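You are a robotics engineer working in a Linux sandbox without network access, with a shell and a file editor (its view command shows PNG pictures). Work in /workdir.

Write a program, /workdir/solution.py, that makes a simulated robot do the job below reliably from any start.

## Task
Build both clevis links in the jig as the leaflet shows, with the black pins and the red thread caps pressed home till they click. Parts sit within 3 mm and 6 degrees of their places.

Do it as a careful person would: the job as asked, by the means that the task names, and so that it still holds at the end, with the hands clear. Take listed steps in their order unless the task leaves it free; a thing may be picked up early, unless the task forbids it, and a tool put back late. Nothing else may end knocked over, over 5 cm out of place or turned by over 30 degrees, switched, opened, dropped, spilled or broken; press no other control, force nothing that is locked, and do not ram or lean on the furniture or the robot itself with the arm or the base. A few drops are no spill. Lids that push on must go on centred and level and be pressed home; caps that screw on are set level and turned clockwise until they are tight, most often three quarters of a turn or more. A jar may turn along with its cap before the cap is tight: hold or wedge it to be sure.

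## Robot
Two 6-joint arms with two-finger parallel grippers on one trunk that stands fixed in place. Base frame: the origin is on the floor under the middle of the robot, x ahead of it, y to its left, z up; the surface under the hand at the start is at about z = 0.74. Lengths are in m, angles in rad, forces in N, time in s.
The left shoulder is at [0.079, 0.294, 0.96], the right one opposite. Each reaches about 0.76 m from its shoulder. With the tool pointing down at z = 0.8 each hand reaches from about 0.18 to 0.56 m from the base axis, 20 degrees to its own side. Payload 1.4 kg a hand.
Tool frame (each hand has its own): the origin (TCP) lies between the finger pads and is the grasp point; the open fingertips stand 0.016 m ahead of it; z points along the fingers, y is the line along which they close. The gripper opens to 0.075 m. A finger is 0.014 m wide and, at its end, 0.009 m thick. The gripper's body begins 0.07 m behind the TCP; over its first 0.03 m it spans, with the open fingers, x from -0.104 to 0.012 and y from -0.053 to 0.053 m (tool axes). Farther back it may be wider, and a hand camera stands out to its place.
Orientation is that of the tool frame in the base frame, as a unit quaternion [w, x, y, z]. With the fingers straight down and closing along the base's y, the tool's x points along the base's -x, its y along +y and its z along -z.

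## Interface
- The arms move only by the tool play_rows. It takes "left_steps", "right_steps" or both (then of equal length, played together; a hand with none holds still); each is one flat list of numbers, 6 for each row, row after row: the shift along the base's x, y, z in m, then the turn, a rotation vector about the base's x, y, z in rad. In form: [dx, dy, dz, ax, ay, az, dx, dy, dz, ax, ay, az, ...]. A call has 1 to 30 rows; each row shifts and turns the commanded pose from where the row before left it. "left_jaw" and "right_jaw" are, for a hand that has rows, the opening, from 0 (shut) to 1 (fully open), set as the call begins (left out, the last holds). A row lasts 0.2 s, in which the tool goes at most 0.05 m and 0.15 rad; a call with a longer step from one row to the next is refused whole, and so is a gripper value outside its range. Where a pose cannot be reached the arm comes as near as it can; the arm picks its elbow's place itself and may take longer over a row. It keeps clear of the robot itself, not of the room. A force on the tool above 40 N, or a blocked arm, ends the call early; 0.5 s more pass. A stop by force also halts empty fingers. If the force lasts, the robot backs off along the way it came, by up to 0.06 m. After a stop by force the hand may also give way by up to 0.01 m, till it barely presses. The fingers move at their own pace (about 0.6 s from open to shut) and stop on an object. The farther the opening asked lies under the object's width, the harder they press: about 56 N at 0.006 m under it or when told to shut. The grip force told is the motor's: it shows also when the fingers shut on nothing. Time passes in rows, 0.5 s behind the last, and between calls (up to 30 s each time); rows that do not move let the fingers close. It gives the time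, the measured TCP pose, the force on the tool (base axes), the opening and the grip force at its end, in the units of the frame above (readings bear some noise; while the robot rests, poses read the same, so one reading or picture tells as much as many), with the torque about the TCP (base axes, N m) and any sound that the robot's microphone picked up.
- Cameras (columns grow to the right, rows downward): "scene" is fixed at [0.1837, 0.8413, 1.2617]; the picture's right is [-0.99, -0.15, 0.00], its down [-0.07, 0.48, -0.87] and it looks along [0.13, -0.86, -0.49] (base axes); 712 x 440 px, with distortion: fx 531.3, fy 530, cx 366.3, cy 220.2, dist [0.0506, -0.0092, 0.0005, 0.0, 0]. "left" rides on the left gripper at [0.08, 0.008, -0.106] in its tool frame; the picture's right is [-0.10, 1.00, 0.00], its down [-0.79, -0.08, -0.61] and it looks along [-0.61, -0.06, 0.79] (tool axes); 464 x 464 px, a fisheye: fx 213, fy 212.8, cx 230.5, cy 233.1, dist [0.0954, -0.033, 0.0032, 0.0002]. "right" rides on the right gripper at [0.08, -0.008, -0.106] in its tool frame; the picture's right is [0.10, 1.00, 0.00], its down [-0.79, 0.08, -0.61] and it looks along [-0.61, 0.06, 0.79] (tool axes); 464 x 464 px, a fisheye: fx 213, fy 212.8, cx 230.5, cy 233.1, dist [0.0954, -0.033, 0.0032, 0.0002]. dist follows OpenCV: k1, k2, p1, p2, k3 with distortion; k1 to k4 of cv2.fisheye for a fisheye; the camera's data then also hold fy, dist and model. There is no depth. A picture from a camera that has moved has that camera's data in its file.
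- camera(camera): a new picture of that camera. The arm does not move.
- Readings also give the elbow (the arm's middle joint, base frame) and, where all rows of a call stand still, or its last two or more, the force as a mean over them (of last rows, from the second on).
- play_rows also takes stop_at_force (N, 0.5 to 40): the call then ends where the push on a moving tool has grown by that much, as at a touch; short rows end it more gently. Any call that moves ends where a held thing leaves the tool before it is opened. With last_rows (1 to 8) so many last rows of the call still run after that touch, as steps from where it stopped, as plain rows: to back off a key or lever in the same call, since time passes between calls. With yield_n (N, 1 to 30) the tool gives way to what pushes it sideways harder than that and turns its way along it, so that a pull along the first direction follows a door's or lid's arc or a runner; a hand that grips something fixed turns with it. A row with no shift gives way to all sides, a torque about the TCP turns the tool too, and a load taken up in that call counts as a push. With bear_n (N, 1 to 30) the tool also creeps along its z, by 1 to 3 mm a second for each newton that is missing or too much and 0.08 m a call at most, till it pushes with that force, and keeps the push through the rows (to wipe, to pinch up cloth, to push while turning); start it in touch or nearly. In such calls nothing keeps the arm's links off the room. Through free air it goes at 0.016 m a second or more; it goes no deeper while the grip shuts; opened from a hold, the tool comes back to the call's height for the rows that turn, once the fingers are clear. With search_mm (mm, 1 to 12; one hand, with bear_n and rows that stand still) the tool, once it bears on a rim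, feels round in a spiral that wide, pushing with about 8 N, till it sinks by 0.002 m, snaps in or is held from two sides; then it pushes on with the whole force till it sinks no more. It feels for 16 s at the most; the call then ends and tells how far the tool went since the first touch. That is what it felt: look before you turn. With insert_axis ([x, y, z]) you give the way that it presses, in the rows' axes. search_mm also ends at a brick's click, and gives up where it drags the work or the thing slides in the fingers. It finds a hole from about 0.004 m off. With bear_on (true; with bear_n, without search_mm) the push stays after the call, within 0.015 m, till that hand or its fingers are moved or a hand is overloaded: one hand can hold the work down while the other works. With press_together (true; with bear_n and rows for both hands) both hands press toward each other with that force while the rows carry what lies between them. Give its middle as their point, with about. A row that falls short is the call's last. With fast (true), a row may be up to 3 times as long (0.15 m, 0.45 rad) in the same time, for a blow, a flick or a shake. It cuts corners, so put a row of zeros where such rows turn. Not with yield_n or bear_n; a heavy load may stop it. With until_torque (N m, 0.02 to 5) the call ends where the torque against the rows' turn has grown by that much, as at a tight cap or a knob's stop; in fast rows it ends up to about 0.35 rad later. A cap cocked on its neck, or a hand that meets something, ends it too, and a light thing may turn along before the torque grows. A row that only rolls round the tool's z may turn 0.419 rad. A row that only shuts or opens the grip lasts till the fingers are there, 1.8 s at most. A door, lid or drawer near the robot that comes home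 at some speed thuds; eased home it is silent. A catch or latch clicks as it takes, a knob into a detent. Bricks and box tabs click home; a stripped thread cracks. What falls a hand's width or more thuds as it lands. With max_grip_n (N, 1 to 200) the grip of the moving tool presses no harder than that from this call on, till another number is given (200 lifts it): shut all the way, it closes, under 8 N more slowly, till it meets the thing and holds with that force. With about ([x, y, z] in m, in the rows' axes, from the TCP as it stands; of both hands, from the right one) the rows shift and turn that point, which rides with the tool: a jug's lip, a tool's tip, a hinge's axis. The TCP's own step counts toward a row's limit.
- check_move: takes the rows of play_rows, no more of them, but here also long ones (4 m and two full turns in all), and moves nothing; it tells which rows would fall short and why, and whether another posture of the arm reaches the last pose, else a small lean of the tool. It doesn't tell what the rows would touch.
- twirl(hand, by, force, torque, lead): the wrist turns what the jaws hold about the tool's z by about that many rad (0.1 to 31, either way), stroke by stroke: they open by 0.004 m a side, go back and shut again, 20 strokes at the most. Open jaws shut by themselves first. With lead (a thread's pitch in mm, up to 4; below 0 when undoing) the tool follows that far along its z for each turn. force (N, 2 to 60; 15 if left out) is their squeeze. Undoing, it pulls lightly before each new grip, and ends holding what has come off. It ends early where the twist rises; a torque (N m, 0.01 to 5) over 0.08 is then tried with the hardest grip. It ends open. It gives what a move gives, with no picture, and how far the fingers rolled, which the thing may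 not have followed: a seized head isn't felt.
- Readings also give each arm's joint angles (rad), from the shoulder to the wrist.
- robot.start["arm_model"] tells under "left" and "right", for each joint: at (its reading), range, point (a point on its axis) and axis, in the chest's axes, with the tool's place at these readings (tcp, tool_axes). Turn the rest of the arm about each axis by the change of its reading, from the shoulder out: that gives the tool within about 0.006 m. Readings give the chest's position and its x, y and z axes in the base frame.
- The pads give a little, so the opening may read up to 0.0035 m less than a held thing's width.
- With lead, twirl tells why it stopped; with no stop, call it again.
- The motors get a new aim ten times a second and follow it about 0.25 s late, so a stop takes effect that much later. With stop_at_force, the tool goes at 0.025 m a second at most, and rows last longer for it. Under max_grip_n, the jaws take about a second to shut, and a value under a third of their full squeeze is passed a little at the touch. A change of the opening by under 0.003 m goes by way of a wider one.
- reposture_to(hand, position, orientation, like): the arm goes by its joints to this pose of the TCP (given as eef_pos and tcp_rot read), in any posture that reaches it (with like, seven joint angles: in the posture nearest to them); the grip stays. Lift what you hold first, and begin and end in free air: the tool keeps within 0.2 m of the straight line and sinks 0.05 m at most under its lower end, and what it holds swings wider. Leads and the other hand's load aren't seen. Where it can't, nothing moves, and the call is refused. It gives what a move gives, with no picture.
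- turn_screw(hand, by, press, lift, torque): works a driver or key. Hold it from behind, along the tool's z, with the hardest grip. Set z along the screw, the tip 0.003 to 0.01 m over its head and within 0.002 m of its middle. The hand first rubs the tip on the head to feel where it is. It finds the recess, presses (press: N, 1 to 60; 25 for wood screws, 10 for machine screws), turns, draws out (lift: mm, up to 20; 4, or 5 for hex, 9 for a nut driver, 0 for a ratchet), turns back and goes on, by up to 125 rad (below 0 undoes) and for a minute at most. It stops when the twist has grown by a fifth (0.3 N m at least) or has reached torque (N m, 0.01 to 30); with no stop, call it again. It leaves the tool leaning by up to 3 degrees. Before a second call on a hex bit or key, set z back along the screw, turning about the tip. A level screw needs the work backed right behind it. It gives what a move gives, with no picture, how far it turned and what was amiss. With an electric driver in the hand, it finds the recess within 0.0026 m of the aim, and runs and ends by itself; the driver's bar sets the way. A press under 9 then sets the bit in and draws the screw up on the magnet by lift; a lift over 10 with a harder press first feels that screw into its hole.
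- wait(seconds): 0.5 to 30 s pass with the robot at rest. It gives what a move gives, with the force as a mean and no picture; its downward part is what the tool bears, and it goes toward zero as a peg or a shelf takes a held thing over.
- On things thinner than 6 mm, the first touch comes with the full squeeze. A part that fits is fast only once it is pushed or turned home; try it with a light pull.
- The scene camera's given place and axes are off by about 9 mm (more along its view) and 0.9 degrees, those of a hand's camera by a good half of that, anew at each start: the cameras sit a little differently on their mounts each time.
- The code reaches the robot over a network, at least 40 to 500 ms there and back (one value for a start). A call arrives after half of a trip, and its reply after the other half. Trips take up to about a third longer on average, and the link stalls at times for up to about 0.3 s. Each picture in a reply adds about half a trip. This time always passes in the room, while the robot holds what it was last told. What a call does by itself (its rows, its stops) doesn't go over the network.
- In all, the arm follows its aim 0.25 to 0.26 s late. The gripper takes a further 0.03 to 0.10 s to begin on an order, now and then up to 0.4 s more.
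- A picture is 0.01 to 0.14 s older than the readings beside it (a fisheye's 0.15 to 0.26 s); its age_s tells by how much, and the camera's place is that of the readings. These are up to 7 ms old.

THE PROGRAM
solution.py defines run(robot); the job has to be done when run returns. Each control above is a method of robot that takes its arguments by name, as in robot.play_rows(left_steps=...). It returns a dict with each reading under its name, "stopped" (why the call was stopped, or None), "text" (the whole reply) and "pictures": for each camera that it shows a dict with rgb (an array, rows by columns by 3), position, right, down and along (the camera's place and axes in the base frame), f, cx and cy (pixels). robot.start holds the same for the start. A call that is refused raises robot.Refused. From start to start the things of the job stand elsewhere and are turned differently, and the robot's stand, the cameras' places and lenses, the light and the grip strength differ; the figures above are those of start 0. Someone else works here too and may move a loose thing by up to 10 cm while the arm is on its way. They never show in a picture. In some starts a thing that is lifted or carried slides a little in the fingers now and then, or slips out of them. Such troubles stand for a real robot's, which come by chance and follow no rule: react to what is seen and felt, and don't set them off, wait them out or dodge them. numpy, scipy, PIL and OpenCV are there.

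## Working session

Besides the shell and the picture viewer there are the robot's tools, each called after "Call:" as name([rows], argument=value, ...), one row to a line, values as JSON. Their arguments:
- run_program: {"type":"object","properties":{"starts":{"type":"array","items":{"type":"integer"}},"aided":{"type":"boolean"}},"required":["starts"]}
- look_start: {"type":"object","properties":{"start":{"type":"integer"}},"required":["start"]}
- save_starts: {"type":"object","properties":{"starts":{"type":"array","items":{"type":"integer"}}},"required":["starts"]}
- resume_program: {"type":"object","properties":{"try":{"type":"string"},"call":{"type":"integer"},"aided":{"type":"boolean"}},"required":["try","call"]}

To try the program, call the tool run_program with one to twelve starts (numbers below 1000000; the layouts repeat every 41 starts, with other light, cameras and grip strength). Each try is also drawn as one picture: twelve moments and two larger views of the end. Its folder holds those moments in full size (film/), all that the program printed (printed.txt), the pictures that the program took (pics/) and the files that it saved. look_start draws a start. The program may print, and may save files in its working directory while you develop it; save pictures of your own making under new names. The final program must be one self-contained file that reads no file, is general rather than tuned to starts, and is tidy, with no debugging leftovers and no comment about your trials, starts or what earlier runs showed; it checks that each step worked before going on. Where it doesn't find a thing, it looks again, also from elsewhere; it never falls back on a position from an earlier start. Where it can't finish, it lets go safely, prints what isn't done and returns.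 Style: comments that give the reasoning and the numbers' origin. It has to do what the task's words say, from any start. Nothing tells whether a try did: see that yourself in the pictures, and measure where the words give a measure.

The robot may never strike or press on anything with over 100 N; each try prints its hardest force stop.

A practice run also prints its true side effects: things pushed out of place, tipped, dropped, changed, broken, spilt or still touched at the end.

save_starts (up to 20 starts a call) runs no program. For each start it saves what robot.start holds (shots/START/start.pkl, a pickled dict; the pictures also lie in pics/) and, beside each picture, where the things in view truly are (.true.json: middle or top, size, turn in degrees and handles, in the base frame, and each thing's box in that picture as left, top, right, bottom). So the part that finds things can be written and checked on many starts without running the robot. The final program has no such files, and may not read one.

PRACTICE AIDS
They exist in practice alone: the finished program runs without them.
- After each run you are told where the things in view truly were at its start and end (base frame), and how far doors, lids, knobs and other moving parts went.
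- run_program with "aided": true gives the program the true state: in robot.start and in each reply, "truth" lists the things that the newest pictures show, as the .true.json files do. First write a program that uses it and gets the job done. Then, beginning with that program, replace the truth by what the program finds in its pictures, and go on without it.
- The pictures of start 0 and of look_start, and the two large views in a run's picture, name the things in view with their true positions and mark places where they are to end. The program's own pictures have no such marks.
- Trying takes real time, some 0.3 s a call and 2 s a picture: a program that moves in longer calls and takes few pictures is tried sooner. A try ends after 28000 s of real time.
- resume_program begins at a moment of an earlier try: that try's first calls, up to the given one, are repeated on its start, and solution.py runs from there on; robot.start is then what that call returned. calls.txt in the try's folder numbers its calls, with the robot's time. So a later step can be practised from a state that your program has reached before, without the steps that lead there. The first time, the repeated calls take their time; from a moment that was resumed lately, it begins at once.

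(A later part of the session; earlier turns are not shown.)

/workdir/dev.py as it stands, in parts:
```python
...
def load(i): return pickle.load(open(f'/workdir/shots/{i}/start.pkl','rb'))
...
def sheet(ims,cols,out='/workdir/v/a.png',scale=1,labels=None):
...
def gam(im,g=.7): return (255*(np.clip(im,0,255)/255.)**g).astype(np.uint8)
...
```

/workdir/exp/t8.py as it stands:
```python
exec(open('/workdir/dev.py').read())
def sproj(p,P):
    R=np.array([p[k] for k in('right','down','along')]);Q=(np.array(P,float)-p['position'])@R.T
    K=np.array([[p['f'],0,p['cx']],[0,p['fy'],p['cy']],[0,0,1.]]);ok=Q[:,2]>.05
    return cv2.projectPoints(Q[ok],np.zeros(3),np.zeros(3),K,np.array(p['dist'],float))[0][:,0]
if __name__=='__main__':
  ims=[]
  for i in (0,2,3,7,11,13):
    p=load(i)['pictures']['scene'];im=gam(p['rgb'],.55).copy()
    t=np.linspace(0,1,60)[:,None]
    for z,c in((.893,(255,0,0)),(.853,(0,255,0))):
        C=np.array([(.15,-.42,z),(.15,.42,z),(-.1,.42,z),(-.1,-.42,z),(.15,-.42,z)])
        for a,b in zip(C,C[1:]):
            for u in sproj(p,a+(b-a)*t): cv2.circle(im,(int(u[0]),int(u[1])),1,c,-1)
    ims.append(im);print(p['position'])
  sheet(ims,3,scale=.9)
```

Call:
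run_program(starts=[0,3,5,10,12,16,19,20,24,25,28,33], aided=true)

```text
start 0: the program ran to its end; ended at 120 s after 68 calls; force stops 0; side effects: none; picture: runs/010_start0/film.png
truly, at the start (base frame, m): blue link bar middle [0.372, 0.054, 0.745], turned 81.0 degrees; bronze bush middle [0.304, -0.301, 0.745], turned 137.0 degrees; steel clevis fork middle [0.191, 0.321, 0.752], turned 68.0 degrees; bronze bush middle [0.187, -0.113, 0.745], turned -112.0 degrees; steel clevis fork middle [0.246, 0.347, 0.752], turned 87.0 degrees; green link bar middle [0.433, 0.268, 0.745], turned -134.0 degrees; bronze bush middle [0.505, 0.005, 0.745], turned 39.0 degrees; steel clevis fork middle [0.319, 0.361, 0.752], turned 128.0 degrees; bronze bush middle [0.266, -0.254, 0.745], turned 100.0 degrees; steel clevis fork middle [0.52, 0.209, 0.752], turned 98.0 degrees; black lock pin middle [0.317, -0.229, 0.761], turned 64.0 degrees; red thread cap middle [0.422, -0.078, 0.754], turned -86.0 degrees; black lock pin middle [0.473, 0.057, 0.761], turned -113.0 degrees; red thread cap middle [0.425, -0.118, 0.754], turned -86.0 degrees; black lock pin middle [0.591, -0.053, 0.748], turned 142.0 degrees; red thread cap middle [0.427, -0.158, 0.754], turned -86.0 degrees
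truly, at the end (base frame, m): blue link bar middle [0.372, 0.054, 0.745], turned 81.0 degrees; bronze bush middle [0.304, -0.301, 0.745], turned 137.0 degrees; steel clevis fork middle [0.191, 0.321, 0.752], turned 68.0 degrees; bronze bush middle [0.187, -0.113, 0.745], turned -112.0 degrees; steel clevis fork middle [0.246, 0.347, 0.752], turned 87.0 degrees; green link bar middle [0.433, 0.268, 0.745], turned -134.0 degrees; bronze bush middle [0.505, 0.005, 0.745], turned 39.0 degrees; steel clevis fork middle [0.319, 0.361, 0.752], turned 128.0 degrees; bronze bush middle [0.266, -0.254, 0.745], turned 100.0 degrees; steel clevis fork middle [0.52, 0.209, 0.752], turned 98.0 degrees; black lock pin middle [0.317, -0.229, 0.761], turned 64.0 degrees; red thread cap middle [0.422, -0.078, 0.754], turned -86.0 degrees; black lock pin middle [0.473, 0.057, 0.761], turned -113.0 degrees; red thread cap middle [0.425, -0.118, 0.754], turned -86.0 degrees; black lock pin middle [0.591, -0.053, 0.748], turned 142.0 degrees; red thread cap middle [0.427, -0.158, 0.754], turned -86.0 degrees
wall 150.65744304656982

start 3: the program ran to its end; ended at 92 s after 58 calls; force stops 0; side effects: none; picture: runs/010_start3/film.png
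truly, at the start (base frame, m): blue link bar middle [0.537, 0.057, 0.745], turned -58.0 degrees; bronze bush middle [0.439, -0.2, 0.745], turned 27.0 degrees; steel clevis fork middle [0.332, 0.321, 0.752], turned 69.0 degrees; bronze bush middle [0.646, -0.042, 0.745], turned 75.0 degrees; steel clevis fork middle [0.402, 0.312, 0.752], turned 109.0 degrees; green link bar middle [0.636, 0.068, 0.745], turned -90.0 degrees; bronze bush middle [0.435, -0.15, 0.745], turned -61.0 degrees; steel clevis fork middle [0.464, 0.301, 0.752], turned 105.0 degrees; bronze bush middle [0.349, -0.205, 0.745], turned -5.0 degrees; steel clevis fork middle [0.592, 0.235, 0.752], turned 89.0 degrees; black lock pin middle [0.555, -0.065, 0.761], turned -19.0 degrees; red thread cap middle [0.5, -0.13, 0.754], turned -91.0 degrees; black lock pin middle [0.757, -0.221, 0.761], turned 70.0 degrees; red thread cap middle [0.499, -0.17, 0.754], turned -91.0 degrees; black lock pin middle [0.427, -0.3, 0.761], turned 176.0 degrees; red thread cap middle [0.498, -0.21, 0.754], turned -91.0 degrees
truly, at the end (base frame, m): blue link bar middle [0.575, -0.032, 0.745], turned -57.0 degrees; bronze bush middle [0.439, -0.2, 0.745], turned 27.0 degrees; steel clevis fork middle [0.332, 0.321, 0.752], turned 69.0 degrees; bronze bush middle [0.646, -0.042, 0.745], turned 75.0 degrees; steel clevis fork middle [0.402, 0.312, 0.752], turned 109.0 degrees; green link bar middle [0.636, 0.068, 0.745], turned -90.0 degrees; bronze bush middle [0.435, -0.15, 0.745], turned -61.0 degrees; steel clevis fork middle [0.464, 0.301, 0.752], turned 105.0 degrees; bronze bush middle [0.349, -0.205, 0.745], turned -5.0 degrees; steel clevis fork middle [0.592, 0.235, 0.752], turned 89.0 degrees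; black lock pin middle [0.555, -0.065, 0.761], turned -19.0 degrees; red thread cap middle [0.5, -0.13, 0.754], turned -91.0 degrees; black lock pin middle [0.757, -0.221, 0.761], turned 70.0 degrees; red thread cap middle [0.499, -0.17, 0.754], turned -91.0 degrees; black lock pin middle [0.427, -0.3, 0.761], turned 176.0 degrees; red thread cap middle [0.498, -0.21, 0.754], turned -91.0 degrees
wall 122.34054851531982

start 5: the program crashed; ended at 93 s after 56 calls; force stops 0; side effects: none; picture: runs/010_start5/film.png
truly, at the start (base frame, m): blue link bar middle [0.531, 0.017, 0.745], turned -90.0 degrees; bronze bush middle [0.484, -0.19, 0.745], turned -5.0 degrees; steel clevis fork middle [0.355, 0.228, 0.752], turned 117.0 degrees; bronze bush middle [0.586, -0.088, 0.745], turned -99.0 degrees; steel clevis fork middle [0.427, 0.233, 0.752], turned 79.0 degrees; green link bar middle [0.639, 0.095, 0.745], turned 118.0 degrees; bronze bush middle [0.66, -0.159, 0.745], turned -60.0 degrees; steel clevis fork middle [0.499, 0.22, 0.752], turned 99.0 degrees; bronze bush middle [0.352, -0.266, 0.745], turned 159.0 degrees; steel clevis fork middle [0.56, 0.225, 0.752], turned 89.0 degrees; black lock pin middle [0.747, -0.29, 0.761], turned -112.0 degrees; red thread cap middle [0.542, -0.167, 0.754], turned -92.0 degrees; black lock pin middle [0.473, -0.035, 0.761], turned -153.0 degrees; red thread cap middle [0.54, -0.207, 0.754], turned -92.0 degrees; black lock pin middle [0.558, -0.354, 0.761], turned -50.0 degrees; red thread cap middle [0.539, -0.247, 0.754], turned -92.0 degrees
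truly, at the end (base frame, m): blue link bar middle [0.531, 0.017, 0.745], turned -90.0 degrees; bronze bush middle [0.484, -0.19, 0.745], turned -5.0 degrees; steel clevis fork middle [0.355, 0.228, 0.752], turned 117.0 degrees; bronze bush middle [0.586, -0.088, 0.745], turned -99.0 degrees; steel clevis fork middle [0.427, 0.233, 0.752], turned 79.0 degrees; green link bar middle [0.639, 0.095, 0.745], turned 118.0 degrees; bronze bush middle [0.66, -0.159, 0.745], turned -60.0 degrees; steel clevis fork middle [0.499, 0.22, 0.752], turned 99.0 degrees; bronze bush middle [0.352, -0.266, 0.745], turned 159.0 degrees; steel clevis fork middle [0.56, 0.225, 0.752], turned 89.0 degrees; black lock pin middle [0.747, -0.29, 0.761], turned -112.0 degrees; red thread cap middle [0.542, -0.167, 0.754], turned -92.0 degrees; black lock pin middle [0.473, -0.035, 0.761], turned -153.0 degrees; red thread cap middle [0.54, -0.207, 0.754], turned -92.0 degrees; black lock pin middle [0.558, -0.354, 0.761], turned -50.0 degrees; red thread cap middle [0.539, -0.247, 0.754], turned -92.0 degrees
wall 123.31170058250427
Traceback (most recent call last):
  File "solution.py", line 746, in run
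    travel(a,own_side(h,*PARKING))
    ~~~~~~^^^^^^^^^^^^^^^^^^^^^^^^
  File "solution.py", line 726, in travel
    a.follow(path,jaw)
    ~~~~~~~~^^^^^^^^^^
  File "solution.py", line 620, in follow
    self.play(commands, jaw)
    ~~~~~~~~~^^^^^^^^^^^^^^^
  File "solution.py", line 606, in play
    raise Trouble(f"the {self.hand} arm was stopped: {reply['stopped'] or reply['text']}")
<run_path>.Trouble: the right arm was stopped: time: 92.8
left_eef_pos: [0.2719, 0.4236, 0.9636]
left_tcp_rot: [0.003, -0.002, 1.0, 0.004]
left_force: [-0.7, -0.4, -0.5]
left_moment: [-0.03, -0.02, 0.0]
left_gripper_width: 0.0392
left_grasp_force: 0.1
left_joint angles: [-0.447, 0.042, 0.0, 1.848, 1.244, 1.576, -0.443]
left_elbow: [0.0876, 0.3157, 1.226]
right_eef_pos: [0.4894, -0.0245, 0.8943]
right_tcp_rot: [0.038, 0.321, 0.946, 0.039]
right_force: [3.7, 1.4, -1.0]
right_moment: [0.16, -0.36, 0.02]
right_gripper_width: 0.0397
right_grasp_force: 0.0
right_joint angles: [0.492, 1.091, 0.0, 0.508, 1.435, 1.573, 1.147]
right_elbow: [0.2834, -0.182, 1.0803]
right hand out of reach, approached as far as the arm can: row 3 (row 3: joint 4 at its end (1 is at the shoulder); short by 0.008 m and 0.0 rad)
right joints allow a turn about the tool's z of: [0.873, 0.0]
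chest position: [0.0002, 0.0001, 0.9599]
chest axes: [[1.0, 0.0, 0.0], [0.0, 1.0, 0.0], [0.0, 0.0, 1.0]]

start 10: the program crashed; ended at 46 s after 31 calls; force stops 0; side effects: none; picture: runs/010_start10/film.png
truly, at the start (base frame, m): blue link bar middle [0.523, 0.08, 0.745], turned -68.0 degrees; bronze bush middle [0.51, -0.025, 0.745], turned -101.0 degrees; steel clevis fork middle [0.353, 0.302, 0.752], turned 107.0 degrees; bronze bush middle [0.299, -0.298, 0.745], turned -66.0 degrees; steel clevis fork middle [0.412, 0.302, 0.752], turned 88.0 degrees; green link bar middle [0.666, 0.039, 0.745], turned -88.0 degrees; bronze bush middle [0.742, -0.164, 0.745], turned 27.0 degrees; steel clevis fork middle [0.501, 0.325, 0.752], turned 108.0 degrees; bronze bush middle [0.568, -0.357, 0.745], turned 19.0 degrees; steel clevis fork middle [0.516, 0.215, 0.752], turned 85.0 degrees; black lock pin middle [0.556, 0.281, 0.761], turned 134.0 degrees; red thread cap middle [0.497, -0.133, 0.754], turned -84.0 degrees; black lock pin middle [0.56, 0.014, 0.761], turned 90.0 degrees; red thread cap middle [0.501, -0.173, 0.754], turned -84.0 degrees; black lock pin middle [0.63, -0.12, 0.761], turned 52.0 degrees; red thread cap middle [0.506, -0.213, 0.754], turned -84.0 degrees
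truly, at the end (base frame, m): blue link bar middle [0.523, 0.08, 0.745], turned -68.0 degrees; bronze bush middle [0.51, -0.025, 0.745], turned -101.0 degrees; steel clevis fork middle [0.353, 0.302, 0.752], turned 107.0 degrees; bronze bush middle [0.299, -0.298, 0.745], turned -66.0 degrees; steel clevis fork middle [0.412, 0.302, 0.752], turned 88.0 degrees; green link bar middle [0.666, 0.039, 0.745], turned -88.0 degrees; bronze bush middle [0.742, -0.164, 0.745], turned 27.0 degrees; steel clevis fork middle [0.501, 0.325, 0.752], turned 108.0 degrees; bronze bush middle [0.568, -0.357, 0.745], turned 19.0 degrees; steel clevis fork middle [0.516, 0.215, 0.752], turned 85.0 degrees; black lock pin middle [0.556, 0.281, 0.761], turned 134.0 degrees; red thread cap middle [0.497, -0.133, 0.754], turned -84.0 degrees; black lock pin middle [0.56, 0.014, 0.761], turned 90.0 degrees; red thread cap middle [0.501, -0.173, 0.754], turned -84.0 degrees; black lock pin middle [0.63, -0.12, 0.761], turned 52.0 degrees; red thread cap middle [0.506, -0.213, 0.754], turned -84.0 degrees
wall 53.85291004180908
Traceback (most recent call last):
  File "solution.py", line 746, in run
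    travel(a,own_side(h,*PARKING))
    ~~~~~~^^^^^^^^^^^^^^^^^^^^^^^^
  File "solution.py", line 726, in travel
    a.follow(path,jaw)
    ~~~~~~~~^^^^^^^^^^
  File "solution.py", line 620, in follow
    self.play(commands, jaw)
    ~~~~~~~~~^^^^^^^^^^^^^^^
  File "solution.py", line 606, in play
    raise Trouble(f"the {self.hand} arm was stopped: {reply['stopped'] or reply['text']}")
<run_path>.Trouble: the left arm was stopped: time: 46.1
left_eef_pos: [0.5524, 0.2804, 0.8792]
left_tcp_rot: [0.004, 0.589, 0.808, 0.0]
left_force: [-1.6, 0.6, -2.0]
left_moment: [-0.01, -0.04, 0.02]
left_gripper_width: 0.0397
left_grasp_force: 0.1
left_joint angles: [0.12, 1.15, 0.0, 0.454, 1.531, 1.566, -1.14]
left_elbow: [0.3183, 0.2695, 1.0687]
left hand out of reach, approached as far as the arm can: row 3 (row 3: joint 4 at its end (1 is at the shoulder); short by 0.02 m and 0.0 rad)
right_eef_pos: [0.2713, -0.4204, 0.9611]
right_tcp_rot: [0.004, -0.002, 1.0, -0.003]
right_force: [0.2, -1.1, 0.5]
right_moment: [-0.02, 0.01, 0.0]
right_gripper_width: 0.0752
right_grasp_force: 0.1
right_joint angles: [-0.44, 0.031, 0.0, 1.868, 1.232, 1.573, -0.442]
right_elbow: [0.0845, -0.3113, 1.2257]
left joints allow a turn about the tool's z of: [0.873, 0.0]
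chest position: [0.0, -0.0, 0.96]
chest axes: [[1.0, 0.0, 0.0], [0.0, 1.0, 0.0], [0.0, 0.0, 1.0]]

start 12: the program crashed; ended at 33 s after 23 calls; force stops 0; side effects: none; picture: runs/010_start12/film.png
truly, at the start (base frame, m): blue link bar middle [0.409, -0.112, 0.745], turned -118.0 degrees; bronze bush middle [0.192, -0.123, 0.745], turned -82.0 degrees; steel clevis fork middle [0.269, 0.184, 0.752], turned 78.0 degrees; bronze bush middle [0.21, -0.286, 0.745], turned -51.0 degrees; steel clevis fork middle [0.336, 0.17, 0.752], turned 102.0 degrees; green link bar middle [0.433, 0.08, 0.745], turned 132.0 degrees; bronze bush middle [0.515, -0.422, 0.745], turned 80.0 degrees; steel clevis fork middle [0.418, 0.197, 0.752], turned 81.0 degrees; bronze bush middle [0.357, -0.347, 0.745], turned 170.0 degrees; steel clevis fork middle [0.474, 0.237, 0.752], turned 95.0 degrees; black lock pin middle [0.257, -0.283, 0.761], turned -85.0 degrees; red thread cap middle [0.413, -0.223, 0.754], turned -90.0 degrees; black lock pin middle [0.509, -0.347, 0.75], turned 91.0 degrees; red thread cap middle [0.413, -0.263, 0.754], turned -90.0 degrees; black lock pin middle [0.242, -0.405, 0.761], turned 12.0 degrees; red thread cap middle [0.413, -0.303, 0.754], turned -90.0 degrees
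truly, at the end (base frame, m): blue link bar middle [0.409, -0.112, 0.745], turned -118.0 degrees; bronze bush middle [0.192, -0.123, 0.745], turned -82.0 degrees; steel clevis fork middle [0.269, 0.184, 0.752], turned 78.0 degrees; bronze bush middle [0.21, -0.286, 0.745], turned -51.0 degrees; steel clevis fork middle [0.336, 0.17, 0.752], turned 102.0 degrees; green link bar middle [0.433, 0.08, 0.745], turned 132.0 degrees; bronze bush middle [0.515, -0.422, 0.745], turned 80.0 degrees; steel clevis fork middle [0.418, 0.197, 0.752], turned 81.0 degrees; bronze bush middle [0.357, -0.347, 0.745], turned 170.0 degrees; steel clevis fork middle [0.474, 0.237, 0.752], turned 95.0 degrees; black lock pin middle [0.257, -0.283, 0.761], turned -85.0 degrees; red thread cap middle [0.413, -0.223, 0.754], turned -90.0 degrees; black lock pin middle [0.509, -0.347, 0.75], turned 91.0 degrees; red thread cap middle [0.413, -0.263, 0.754], turned -90.0 degrees; black lock pin middle [0.242, -0.405, 0.761], turned 12.0 degrees; red thread cap middle [0.413, -0.303, 0.754], turned -90.0 degrees
wall 35.243380069732666
Traceback (most recent call last):
  File "solution.py", line 744, in run
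    robot.tag=kind;travel(a,T,.04,.85);a.look();n+=1
                   ~~~~~~^^^^^^^^^^^^^
  File "solution.py", line 726, in travel
    a.follow(path,jaw)
    ~~~~~~~~^^^^^^^^^^
  File "solution.py", line 620, in follow
    self.play(commands, jaw)
    ~~~~~~~~~^^^^^^^^^^^^^^^
  File "solution.py", line 606, in play
    raise Trouble(f"the {self.hand} arm was stopped: {reply['stopped'] or reply['text']}")
<run_path>.Trouble: the left arm was stopped: time: 32.6
left_eef_pos: [0.2723, 0.1826, 0.8388]
left_tcp_rot: [0.338, 0.238, 0.906, -0.087]
left_force: [0.8, 0.1, 0.6]
left_moment: [0.07, 0.04, 0.03]
left_gripper_width: 0.0397
left_grasp_force: 0.1
left_joint angles: [0.504, -0.393, 0.0, 2.862, -0.044, 1.567, -0.007]
left_elbow: [-0.0127, 0.3406, 1.204]
left hand out of reach, approached as far as the arm can: row 13 (row 13: the arm would meet the robot's body; short by 0.016 m and 0.0 rad)
right_eef_pos: [0.2705, -0.4215, 0.9615]
right_tcp_rot: [0.004, 0.002, 1.0, -0.004]
right_force: [1.4, -0.7, 0.4]
right_moment: [0.01, 0.01, -0.01]
right_gripper_width: 0.0749
right_grasp_force: 0.0
right_joint angles: [-0.443, 0.031, 0.0, 1.866, 1.232, 1.576, -0.44]
right_elbow: [0.084, -0.3114, 1.2205]
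left joints allow a turn about the tool's z of: [1.396, -1.92]
chest position: [0.0002, -0.0, 0.9602]
chest axes: [[1.0, 0.0, 0.0], [0.0, 1.0, 0.0], [0.0, 0.0, 1.0]]

start 16: the program crashed; ended at 39 s after 23 calls; force stops 0; side effects: none; picture: runs/010_start16/film.png
truly, at the start (base frame, m): blue link bar middle [0.523, -0.012, 0.745], turned -74.0 degrees; bronze bush middle [0.37, -0.229, 0.745], turned -146.0 degrees; steel clevis fork middle [0.297, 0.275, 0.752], turned 107.0 degrees; bronze bush middle [0.429, -0.308, 0.745], turned 76.0 degrees; steel clevis fork middle [0.365, 0.197, 0.752], turned 92.0 degrees; green link bar middle [0.546, 0.325, 0.745], turned 121.0 degrees; bronze bush middle [0.601, 0.034, 0.745], turned 78.0 degrees; steel clevis fork middle [0.449, 0.24, 0.752], turned 82.0 degrees; bronze bush middle [0.378, -0.297, 0.745], turned -74.0 degrees; steel clevis fork middle [0.462, 0.133, 0.752], turned 93.0 degrees; black lock pin middle [0.44, 0.007, 0.761], turned 177.0 degrees; red thread cap middle [0.51, -0.134, 0.754], turned -95.0 degrees; black lock pin middle [0.504, -0.237, 0.754], turned 56.0 degrees; red thread cap middle [0.506, -0.174, 0.754], turned -95.0 degrees; black lock pin middle [0.454, -0.06, 0.761], turned -113.0 degrees; red thread cap middle [0.503, -0.213, 0.754], turned -95.0 degrees
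truly, at the end (base frame, m): blue link bar middle [0.523, -0.012, 0.745], turned -74.0 degrees; bronze bush middle [0.37, -0.229, 0.745], turned -146.0 degrees; steel clevis fork middle [0.297, 0.275, 0.752], turned 107.0 degrees; bronze bush middle [0.429, -0.308, 0.745], turned 76.0 degrees; steel clevis fork middle [0.365, 0.197, 0.752], turned 92.0 degrees; green link bar middle [0.546, 0.325, 0.745], turned 121.0 degrees; bronze bush middle [0.601, 0.034, 0.745], turned 78.0 degrees; steel clevis fork middle [0.449, 0.24, 0.752], turned 82.0 degrees; bronze bush middle [0.378, -0.297, 0.745], turned -74.0 degrees; steel clevis fork middle [0.462, 0.133, 0.752], turned 93.0 degrees; black lock pin middle [0.44, 0.007, 0.761], turned 177.0 degrees; red thread cap middle [0.51, -0.134, 0.754], turned -95.0 degrees; black lock pin middle [0.504, -0.237, 0.754], turned 56.0 degrees; red thread cap middle [0.506, -0.174, 0.754], turned -95.0 degrees; black lock pin middle [0.454, -0.06, 0.761], turned -113.0 degrees; red thread cap middle [0.503, -0.213, 0.754], turned -95.0 degrees
wall 44.534958362579346
Traceback (most recent call last):
  File "solution.py", line 744, in run
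    robot.tag=kind;travel(a,T,.04,.85);a.look();n+=1
                   ~~~~~~^^^^^^^^^^^^^
  File "solution.py", line 726, in travel
    a.follow(path,jaw)
    ~~~~~~~~^^^^^^^^^^
  File "solution.py", line 620, in follow
    self.play(commands, jaw)
    ~~~~~~~~~^^^^^^^^^^^^^^^
  File "solution.py", line 606, in play
    raise Trouble(f"the {self.hand} arm was stopped: {reply['stopped'] or reply['text']}")
<run_path>.Trouble: the left arm was stopped: time: 38.5
left_eef_pos: [0.3014, 0.2737, 0.8391]
left_tcp_rot: [0.35, 0.051, 0.935, -0.021]
left_force: [-0.1, 0.8, 0.5]
left_moment: [0.01, 0.02, 0.04]
left_gripper_width: 0.0393
left_grasp_force: 0.0
left_joint angles: [0.105, -0.393, 0.0, 2.864, -0.044, 1.566, -0.002]
left_elbow: [-0.0226, 0.3083, 1.2036]
left hand out of reach, approached as far as the arm can: row 13 (row 13: the arm would meet the robot's body; short by 0.016 m and 0.0 rad)
right_eef_pos: [0.2706, -0.423, 0.9601]
right_tcp_rot: [0.004, 0.003, 1.0, -0.006]
right_force: [0.0, -1.1, 0.1]
right_moment: [-0.03, 0.02, 0.0]
right_gripper_width: 0.0752
right_grasp_force: 0.0
right_joint angles: [-0.447, 0.033, 0.0, 1.871, 1.225, 1.58, -0.442]
right_elbow: [0.0832, -0.3132, 1.2233]
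left joints allow a turn about the tool's z of: [1.745, -1.92]
chest position: [0.0001, 0.0001, 0.9602]
chest axes: [[1.0, 0.0, 0.0], [0.0, 1.0, 0.0], [0.0, 0.0, 1.0]]

start 19: the program ran to its end; ended at 85 s after 56 calls; force stops 0; side effects: none; picture: runs/010_start19/film.png
truly, at the start (base frame, m): blue link bar middle [0.563, -0.073, 0.745], turned -3.0 degrees; bronze bush middle [0.332, -0.235, 0.745], turned -154.0 degrees; steel clevis fork middle [0.366, 0.26, 0.752], turned 106.0 degrees; bronze bush middle [0.389, -0.29, 0.745], turned 104.0 degrees; steel clevis fork middle [0.511, 0.15, 0.752], turned 108.0 degrees; green link bar middle [0.612, 0.162, 0.745], turned -101.0 degrees; bronze bush middle [0.526, 0.01, 0.745], turned 106.0 degrees; steel clevis fork middle [0.493, 0.259, 0.752], turned 85.0 degrees; bronze bush middle [0.31, -0.169, 0.745], turned 16.0 degrees; steel clevis fork middle [0.544, 0.268, 0.752], turned 101.0 degrees; black lock pin middle [0.493, -0.166, 0.761], turned -22.0 degrees; red thread cap middle [0.555, -0.236, 0.754], turned -113.0 degrees; black lock pin middle [0.634, 0.05, 0.761], turned -117.0 degrees; red thread cap middle [0.539, -0.273, 0.754], turned -113.0 degrees; black lock pin middle [0.671, -0.035, 0.761], turned -147.0 degrees; red thread cap middle [0.523, -0.31, 0.754], turned -113.0 degrees
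truly, at the end (base frame, m): blue link bar middle [0.563, -0.073, 0.745], turned -3.0 degrees; bronze bush middle [0.332, -0.235, 0.745], turned -154.0 degrees; steel clevis fork middle [0.366, 0.26, 0.752], turned 106.0 degrees; bronze bush middle [0.389, -0.29, 0.745], turned 104.0 degrees; steel clevis fork middle [0.511, 0.15, 0.752], turned 108.0 degrees; green link bar middle [0.612, 0.162, 0.745], turned -101.0 degrees; bronze bush middle [0.526, 0.01, 0.745], turned 106.0 degrees; steel clevis fork middle [0.493, 0.259, 0.752], turned 85.0 degrees; bronze bush middle [0.31, -0.169, 0.745], turned 16.0 degrees; steel clevis fork middle [0.544, 0.268, 0.752], turned 101.0 degrees; black lock pin middle [0.493, -0.166, 0.761], turned -22.0 degrees; red thread cap middle [0.555, -0.236, 0.754], turned -113.0 degrees; black lock pin middle [0.634, 0.05, 0.761], turned -117.0 degrees; red thread cap middle [0.539, -0.273, 0.754], turned -113.0 degrees; black lock pin middle [0.671, -0.035, 0.761], turned -147.0 degrees; red thread cap middle [0.523, -0.31, 0.754], turned -113.0 degrees
wall 99.39787220954895

start 20: the program ran to its end; ended at 80 s after 58 calls; force stops 0; side effects: none; picture: runs/010_start20/film.png
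truly, at the start (base frame, m): blue link bar middle [0.451, 0.407, 0.745], turned 20.0 degrees; bronze bush middle [0.553, -0.3, 0.745], turned -39.0 degrees; steel clevis fork middle [0.351, 0.291, 0.752], turned 111.0 degrees; bronze bush middle [0.373, -0.272, 0.745], turned 176.0 degrees; steel clevis fork middle [0.438, 0.274, 0.752], turned 92.0 degrees; green link bar middle [0.634, 0.012, 0.745], turned 91.0 degrees; bronze bush middle [0.664, -0.221, 0.745], turned 132.0 degrees; steel clevis fork middle [0.499, 0.26, 0.752], turned 82.0 degrees; bronze bush middle [0.438, -0.249, 0.745], turned 163.0 degrees; steel clevis fork middle [0.58, 0.198, 0.752], turned 84.0 degrees; black lock pin middle [0.552, 0.123, 0.761], turned 20.0 degrees; red thread cap middle [0.552, -0.108, 0.754], turned -97.0 degrees; black lock pin middle [0.4, -0.176, 0.761], turned 83.0 degrees; red thread cap middle [0.547, -0.148, 0.754], turned -97.0 degrees; black lock pin middle [0.648, -0.035, 0.754], turned -91.0 degrees; red thread cap middle [0.542, -0.187, 0.754], turned -97.0 degrees
truly, at the end (base frame, m): blue link bar middle [0.451, 0.407, 0.745], turned 20.0 degrees; bronze bush middle [0.553, -0.3, 0.745], turned -39.0 degrees; steel clevis fork middle [0.351, 0.291, 0.752], turned 111.0 degrees; bronze bush middle [0.373, -0.272, 0.745], turned 176.0 degrees; steel clevis fork middle [0.438, 0.274, 0.752], turned 92.0 degrees; green link bar middle [0.634, 0.012, 0.745], turned 91.0 degrees; bronze bush middle [0.664, -0.221, 0.745], turned 132.0 degrees; steel clevis fork middle [0.499, 0.26, 0.752], turned 82.0 degrees; bronze bush middle [0.438, -0.249, 0.745], turned 163.0 degrees; steel clevis fork middle [0.58, 0.198, 0.752], turned 84.0 degrees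; black lock pin middle [0.552, 0.123, 0.761], turned 20.0 degrees; red thread cap middle [0.552, -0.108, 0.754], turned -97.0 degrees; black lock pin middle [0.4, -0.176, 0.761], turned 83.0 degrees; red thread cap middle [0.547, -0.148, 0.754], turned -97.0 degrees; black lock pin middle [0.648, -0.035, 0.754], turned -91.0 degrees; red thread cap middle [0.542, -0.187, 0.754], turned -97.0 degrees
wall 117.58644127845764

start 24: the program crashed; ended at 47 s after 27 calls; force stops 0; side effects: none; picture: runs/010_start24/film.png
truly, at the start (base frame, m): blue link bar middle [0.458, 0.126, 0.745], turned 150.0 degrees; bronze bush middle [0.326, -0.167, 0.745], turned -156.0 degrees; steel clevis fork middle [0.268, 0.203, 0.752], turned 70.0 degrees; bronze bush middle [0.473, -0.105, 0.745], turned 91.0 degrees; steel clevis fork middle [0.348, 0.28, 0.752], turned 80.0 degrees; green link bar middle [0.576, 0.002, 0.745], turned 127.0 degrees; bronze bush middle [0.639, -0.114, 0.745], turned -62.0 degrees; steel clevis fork middle [0.568, 0.202, 0.752], turned 74.0 degrees; bronze bush middle [0.369, -0.297, 0.745], turned -175.0 degrees; steel clevis fork middle [0.495, 0.283, 0.752], turned 76.0 degrees; black lock pin middle [0.416, -0.168, 0.761], turned 131.0 degrees; red thread cap middle [0.431, -0.277, 0.754], turned -55.0 degrees; black lock pin middle [0.486, 0.0, 0.761], turned 76.0 degrees; red thread cap middle [0.454, -0.31, 0.754], turned -55.0 degrees; black lock pin middle [0.328, -0.22, 0.761], turned -80.0 degrees; red thread cap middle [0.477, -0.342, 0.754], turned -55.0 degrees
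truly, at the end (base frame, m): blue link bar middle [0.458, 0.126, 0.745], turned 150.0 degrees; bronze bush middle [0.326, -0.167, 0.745], turned -156.0 degrees; steel clevis fork middle [0.268, 0.203, 0.752], turned 70.0 degrees; bronze bush middle [0.473, -0.105, 0.745], turned 91.0 degrees; steel clevis fork middle [0.348, 0.28, 0.752], turned 80.0 degrees; green link bar middle [0.576, 0.002, 0.745], turned 127.0 degrees; bronze bush middle [0.639, -0.114, 0.745], turned -62.0 degrees; steel clevis fork middle [0.568, 0.202, 0.752], turned 74.0 degrees; bronze bush middle [0.369, -0.297, 0.745], turned -175.0 degrees; steel clevis fork middle [0.495, 0.283, 0.752], turned 76.0 degrees; black lock pin middle [0.416, -0.168, 0.761], turned 131.0 degrees; red thread cap middle [0.431, -0.277, 0.754], turned -55.0 degrees; black lock pin middle [0.486, 0.0, 0.761], turned 76.0 degrees; red thread cap middle [0.454, -0.31, 0.754], turned -55.0 degrees; black lock pin middle [0.328, -0.22, 0.761], turned -80.0 degrees; red thread cap middle [0.477, -0.342, 0.754], turned -55.0 degrees
wall 48.820014238357544
Traceback (most recent call last):
  File "solution.py", line 744, in run
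    robot.tag=kind;travel(a,T,.04,.85);a.look();n+=1
                   ~~~~~~^^^^^^^^^^^^^
  File "solution.py", line 726, in travel
    a.follow(path,jaw)
    ~~~~~~~~^^^^^^^^^^
  File "solution.py", line 620, in follow
    self.play(commands, jaw)
    ~~~~~~~~~^^^^^^^^^^^^^^^
  File "solution.py", line 606, in play
    raise Trouble(f"the {self.hand} arm was stopped: {reply['stopped'] or reply['text']}")
<run_path>.Trouble: the left arm was stopped: time: 46.4
left_eef_pos: [0.2713, 0.1997, 0.8393]
left_tcp_rot: [0.338, 0.205, 0.916, -0.076]
left_force: [0.2, 0.1, 0.5]
left_moment: [0.0, -0.01, 0.01]
left_gripper_width: 0.0399
left_grasp_force: 0.0
left_joint angles: [0.445, -0.442, 0.0, 2.88, -0.002, 1.574, 0.003]
left_elbow: [-0.0228, 0.3409, 1.1983]
left hand out of reach, approached as far as the arm can: row 13 (row 13: the arm would meet the robot's body; short by 0.016 m and 0.0 rad)
right_eef_pos: [0.2725, -0.4204, 0.9609]
right_tcp_rot: [0.006, -0.002, 1.0, -0.002]
right_force: [-0.4, -0.4, 0.6]
right_moment: [-0.04, 0.0, 0.04]
right_gripper_width: 0.0749
right_grasp_force: 0.1
right_joint angles: [-0.438, 0.033, 0.0, 1.866, 1.229, 1.571, -0.442]
right_elbow: [0.0862, -0.3131, 1.2227]
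left joints allow a turn about the tool's z of: [1.396, -1.745]
chest position: [-0.0002, -0.0001, 0.96]
chest axes: [[1.0, 0.0, 0.0], [0.0, 1.0, 0.0], [0.0, 0.0, 1.0]]

start 25: the program ran to its end; ended at 95 s after 62 calls; force stops 0; side effects: none; picture: runs/010_start25/film.png
truly, at the start (base frame, m): blue link bar middle [0.396, 0.061, 0.745], turned -96.0 degrees; bronze bush middle [0.463, -0.033, 0.745], turned 29.0 degrees; steel clevis fork middle [0.179, 0.316, 0.752], turned 71.0 degrees; bronze bush middle [0.516, -0.304, 0.745], turned 155.0 degrees; steel clevis fork middle [0.271, 0.287, 0.752], turned 119.0 degrees; green link bar middle [0.399, 0.374, 0.745], turned 15.0 degrees; bronze bush middle [0.301, -0.164, 0.745], turned 111.0 degrees; steel clevis fork middle [0.419, 0.191, 0.752], turned 61.0 degrees; bronze bush middle [0.214, -0.253, 0.745], turned -7.0 degrees; steel clevis fork middle [0.369, 0.287, 0.752], turned 112.0 degrees; black lock pin middle [0.367, -0.367, 0.761], turned -108.0 degrees; red thread cap middle [0.388, -0.091, 0.754], turned -99.0 degrees; black lock pin middle [0.518, -0.169, 0.761], turned -65.0 degrees; red thread cap middle [0.381, -0.131, 0.754], turned -99.0 degrees; black lock pin middle [0.221, -0.103, 0.761], turned 60.0 degrees; red thread cap middle [0.375, -0.17, 0.754], turned -99.0 degrees
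truly, at the end (base frame, m): blue link bar middle [0.396, 0.061, 0.745], turned -96.0 degrees; bronze bush middle [0.463, -0.033, 0.745], turned 29.0 degrees; steel clevis fork middle [0.179, 0.316, 0.752], turned 71.0 degrees; bronze bush middle [0.516, -0.304, 0.745], turned 155.0 degrees; steel clevis fork middle [0.271, 0.287, 0.752], turned 119.0 degrees; green link bar middle [0.399, 0.374, 0.745], turned 15.0 degrees; bronze bush middle [0.301, -0.164, 0.745], turned 111.0 degrees; steel clevis fork middle [0.419, 0.191, 0.752], turned 61.0 degrees; bronze bush middle [0.214, -0.253, 0.745], turned -7.0 degrees; steel clevis fork middle [0.369, 0.287, 0.752], turned 112.0 degrees; black lock pin middle [0.367, -0.367, 0.761], turned -108.0 degrees; red thread cap middle [0.388, -0.091, 0.754], turned -99.0 degrees; black lock pin middle [0.518, -0.169, 0.761], turned -65.0 degrees; red thread cap middle [0.381, -0.131, 0.754], turned -99.0 degrees; black lock pin middle [0.221, -0.103, 0.761], turned 60.0 degrees; red thread cap middle [0.375, -0.17, 0.754], turned -99.0 degrees
wall 131.80681085586548

start 28: the program crashed; ended at 39 s after 27 calls; force stops 0; side effects: none; picture: runs/010_start28/film.png
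truly, at the start (base frame, m): blue link bar middle [0.462, 0.2, 0.745], turned -85.0 degrees; bronze bush middle [0.477, -0.29, 0.745], turned -112.0 degrees; steel clevis fork middle [0.29, 0.43, 0.752], turned 85.0 degrees; bronze bush middle [0.378, -0.024, 0.745], turned 34.0 degrees; steel clevis fork middle [0.362, 0.432, 0.752], turned 77.0 degrees; green link bar middle [0.596, 0.159, 0.745], turned -97.0 degrees; bronze bush middle [0.342, -0.289, 0.745], turned 134.0 degrees; steel clevis fork middle [0.569, 0.301, 0.752], turned 100.0 degrees; bronze bush middle [0.425, -0.1, 0.745], turned -12.0 degrees; steel clevis fork middle [0.624, 0.345, 0.752], turned 97.0 degrees; black lock pin middle [0.324, -0.032, 0.761], turned -47.0 degrees; red thread cap middle [0.5, -0.037, 0.754], turned -88.0 degrees; black lock pin middle [0.333, -0.072, 0.761], turned -59.0 degrees; red thread cap middle [0.501, -0.077, 0.754], turned -88.0 degrees; black lock pin middle [0.534, 0.171, 0.761], turned 46.0 degrees; red thread cap middle [0.502, -0.117, 0.754], turned -88.0 degrees
truly, at the end (base frame, m): blue link bar middle [0.462, 0.2, 0.745], turned -85.0 degrees; bronze bush middle [0.477, -0.29, 0.745], turned -112.0 degrees; steel clevis fork middle [0.29, 0.43, 0.752], turned 85.0 degrees; bronze bush middle [0.378, -0.024, 0.745], turned 34.0 degrees; steel clevis fork middle [0.362, 0.432, 0.752], turned 77.0 degrees; green link bar middle [0.596, 0.159, 0.745], turned -97.0 degrees; bronze bush middle [0.342, -0.289, 0.745], turned 134.0 degrees; steel clevis fork middle [0.569, 0.301, 0.752], turned 100.0 degrees; bronze bush middle [0.425, -0.1, 0.745], turned -12.0 degrees; steel clevis fork middle [0.624, 0.345, 0.752], turned 97.0 degrees;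 black lock pin middle [0.324, -0.032, 0.761], turned -47.0 degrees; red thread cap middle [0.5, -0.037, 0.754], turned -88.0 degrees; black lock pin middle [0.333, -0.072, 0.761], turned -59.0 degrees; red thread cap middle [0.501, -0.077, 0.754], turned -88.0 degrees; black lock pin middle [0.534, 0.171, 0.761], turned 46.0 degrees; red thread cap middle [0.502, -0.117, 0.754], turned -88.0 degrees
wall 44.26067399978638
Traceback (most recent call last):
  File "solution.py", line 744, in run
    robot.tag=kind;travel(a,T,.04,.85);a.look();n+=1
                   ~~~~~~^^^^^^^^^^^^^
  File "solution.py", line 726, in travel
    a.follow(path,jaw)
    ~~~~~~~~^^^^^^^^^^
  File "solution.py", line 620, in follow
    self.play(commands, jaw)
    ~~~~~~~~~^^^^^^^^^^^^^^^
  File "solution.py", line 606, in play
    raise Trouble(f"the {self.hand} arm was stopped: {reply['stopped'] or reply['text']}")
<run_path>.Trouble: the left arm was stopped: time: 39.3
left_eef_pos: [0.2934, 0.4324, 0.8369]
left_tcp_rot: [0.338, -0.238, 0.906, 0.091]
left_force: [0.6, -0.3, 2.7]
left_moment: [-0.04, 0.07, 0.06]
left_gripper_width: 0.0398
left_grasp_force: 0.0
left_joint angles: [-0.515, -0.243, 0.0, 2.789, -0.122, 1.573, -0.002]
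left_elbow: [0.0247, 0.2783, 1.2165]
left hand out of reach, approached as far as the arm can: row 13 (row 13: the arm would meet the robot's body; short by 0.013 m and 0.0 rad)
right_eef_pos: [0.2975, -0.379, 0.9692]
right_tcp_rot: [0.055, -0.033, 0.997, 0.051]
right_force: [7.3, 19.9, 3.1]
right_moment: [-1.12, 0.08, 0.1]
right_gripper_width: 0.0732
right_grasp_force: 0.0
right_joint angles: [-0.342, 0.01, 0.0, 1.847, 1.218, 1.435, -0.403]
right_elbow: [0.0811, -0.3065, 1.2233]
left joints allow a turn about the tool's z of: [2.094, -1.92]
the right forearm leant on something, up to 12 N
chest position: [0.0003, 0.0009, 0.9601]
chest axes: [[1.0, 0.0, -0.0002], [0.0, 1.0, -0.0009], [0.0002, 0.0009, 1.0]]

start 33: the program crashed; ended at 38 s after 27 calls; force stops 0; side effects: none; picture: runs/010_start33/film.png
truly, at the start (base frame, m): blue link bar middle [0.507, 0.109, 0.745], turned -86.0 degrees; bronze bush middle [0.333, -0.229, 0.745], turned 125.0 degrees; steel clevis fork middle [0.314, 0.252, 0.752], turned 102.0 degrees; bronze bush middle [0.561, -0.016, 0.745], turned 93.0 degrees; steel clevis fork middle [0.402, 0.312, 0.752], turned 99.0 degrees; green link bar middle [0.641, 0.299, 0.745], turned 116.0 degrees; bronze bush middle [0.414, -0.282, 0.745], turned -19.0 degrees; steel clevis fork middle [0.566, 0.175, 0.752], turned 85.0 degrees; bronze bush middle [0.628, -0.032, 0.745], turned -18.0 degrees; steel clevis fork middle [0.54, 0.3, 0.752], turned 63.0 degrees; black lock pin middle [0.383, -0.143, 0.761], turned 144.0 degrees; red thread cap middle [0.523, -0.158, 0.754], turned -79.0 degrees; black lock pin middle [0.673, -0.221, 0.761], turned -60.0 degrees; red thread cap middle [0.531, -0.198, 0.754],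 turned -79.0 degrees; black lock pin middle [0.433, -0.223, 0.761], turned 6.0 degrees; red thread cap middle [0.538, -0.237, 0.754], turned -79.0 degrees
truly, at the end (base frame, m): blue link bar middle [0.507, 0.109, 0.745], turned -86.0 degrees; bronze bush middle [0.333, -0.229, 0.745], turned 125.0 degrees; steel clevis fork middle [0.314, 0.252, 0.752], turned 102.0 degrees; bronze bush middle [0.561, -0.016, 0.745], turned 93.0 degrees; steel clevis fork middle [0.402, 0.312, 0.752], turned 99.0 degrees; green link bar middle [0.641, 0.299, 0.745], turned 116.0 degrees; bronze bush middle [0.414, -0.282, 0.745], turned -19.0 degrees; steel clevis fork middle [0.566, 0.175, 0.752], turned 85.0 degrees; bronze bush middle [0.628, -0.032, 0.745], turned -18.0 degrees; steel clevis fork middle [0.54, 0.3, 0.752], turned 63.0 degrees; black lock pin middle [0.383, -0.143, 0.761], turned 144.0 degrees; red thread cap middle [0.523, -0.158, 0.754], turned -79.0 degrees; black lock pin middle [0.673, -0.221, 0.761], turned -60.0 degrees; red thread cap middle [0.531, -0.198, 0.754], turned -79.0 degrees; black lock pin middle [0.433, -0.223, 0.761], turned 6.0 degrees; red thread cap middle [0.538, -0.237, 0.754], turned -79.0 degrees
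wall 44.25574493408203
Traceback (most recent call last):
  File "solution.py", line 744, in run
    robot.tag=kind;travel(a,T,.04,.85);a.look();n+=1
                   ~~~~~~^^^^^^^^^^^^^
  File "solution.py", line 726, in travel
    a.follow(path,jaw)
    ~~~~~~~~^^^^^^^^^^
  File "solution.py", line 620, in follow
    self.play(commands, jaw)
    ~~~~~~~~~^^^^^^^^^^^^^^^
  File "solution.py", line 606, in play
    raise Trouble(f"the {self.hand} arm was stopped: {reply['stopped'] or reply['text']}")
<run_path>.Trouble: the left arm was stopped: time: 37.8
left_eef_pos: [0.3164, 0.2507, 0.8351]
left_tcp_rot: [0.347, 0.089, 0.933, -0.032]
left_force: [-1.0, 2.3, 3.1]
left_moment: [0.02, 0.1, -0.03]
left_gripper_width: 0.0397
left_grasp_force: 0.1
left_joint angles: [0.192, -0.267, 0.0, 2.812, -0.115, 1.574, 0.002]
left_elbow: [0.0109, 0.3059, 1.2167]
left hand out of reach, approached as far as the arm can: row 13 (row 13: the arm would meet the robot's body; short by 0.01 m and 0.0 rad)
right_eef_pos: [0.2715, -0.4197, 0.9617]
right_tcp_rot: [0.004, 0.001, 1.0, -0.003]
right_force: [0.5, 0.2, -0.1]
right_moment: [-0.04, 0.01, 0.03]
right_gripper_width: 0.0749
right_grasp_force: 0.1
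right_joint angles: [-0.438, 0.031, 0.0, 1.864, 1.236, 1.571, -0.436]
right_elbow: [0.0841, -0.3104, 1.223]
left joints allow a turn about the tool's z of: [2.094, -2.094]
chest position: [-0.0, -0.0, 0.9599]
chest axes: [[1.0, 0.0, 0.0], [0.0, 1.0, 0.0], [0.0, 0.0, 1.0]]
```

```bash
cd /workdir; tail -n 3 runs/010_*/printed.txt | cut -c1-300
```

```text
==> runs/010_start0/printed.txt <==
wall 150.65744304656982

==> runs/010_start10/printed.txt <==
left joints allow a turn about the tool's z of: [0.873, 0.0]
chest position: [0.0, -0.0, 0.96]
chest axes: [[1.0, 0.0, 0.0], [0.0, 1.0, 0.0], [0.0, 0.0, 1.0]]

==> runs/010_start12/printed.txt <==
left joints allow a turn about the tool's z of: [1.396, -1.92]
chest position: [0.0002, -0.0, 0.9602]
chest axes: [[1.0, 0.0, 0.0], [0.0, 1.0, 0.0], [0.0, 0.0, 1.0]]

==> runs/010_start16/printed.txt <==
left joints allow a turn about the tool's z of: [1.745, -1.92]
chest position: [0.0001, 0.0001, 0.9602]
chest axes: [[1.0, 0.0, 0.0], [0.0, 1.0, 0.0], [0.0, 0.0, 1.0]]

==> runs/010_start19/printed.txt <==
wall 99.39787220954895

==> runs/010_start20/printed.txt <==
wall 117.58644127845764

==> runs/010_start24/printed.txt <==
left joints allow a turn about the tool's z of: [1.396, -1.745]
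chest position: [-0.0002, -0.0001, 0.96]
chest axes: [[1.0, 0.0, 0.0], [0.0, 1.0, 0.0], [0.0, 0.0, 1.0]]

==> runs/010_start25/printed.txt <==
wall 131.80681085586548

==> runs/010_start28/printed.txt <==
the right forearm leant on something, up to 12 N
chest position: [0.0003, 0.0009, 0.9601]
chest axes: [[1.0, 0.0, -0.0002], [0.0, 1.0, -0.0009], [0.0002, 0.0009, 1.0]]

==> runs/010_start3/printed.txt <==
wall 122.34054851531982

==> runs/010_start33/printed.txt <==
left joints allow a turn about the tool's z of: [2.094, -2.094]
chest position: [-0.0, -0.0, 0.9599]
chest axes: [[1.0, 0.0, 0.0], [0.0, 1.0, 0.0], [0.0, 0.0, 1.0]]

==> runs/010_start5/printed.txt <==
right joints allow a turn about the tool's z of: [0.873, 0.0]
chest position: [0.0002, 0.0001, 0.9599]
chest axes: [[1.0, 0.0, 0.0], [0.0, 1.0, 0.0], [0.0, 0.0, 1.0]]
```

```bash
cd /workdir
cat > exp/t11.py <<'E'
exec(open('/workdir/exp/t8.py').read().split("if __name__")[0])
ims=[]
for i in (28,0,12,14,38,26,8,22):
    p=load(i)['pictures']['scene'];im=gam(p['rgb'],.7).copy()
    t=np.linspace(0,1,40)[:,None]
    for y,c in((-.4,(255,0,0)),(-.5,(0,255,0)),(-.6,(0,0,255))):
        for u in sproj(p,np.array([.1,y,.74])+t*[.7,0,0]): cv2.circle(im,(int(u[0]),int(u[1])),1,c,-1)
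    ims.append(im)
ims[-1]=gam(load(28)['pictures']['right']['rgb'])[:440]
sheet(ims,4,scale=.68,labels=(28,0,12,14,38,26,8,'28r'))
E
python3 exp/t11.py
```

```text
(no output)
```

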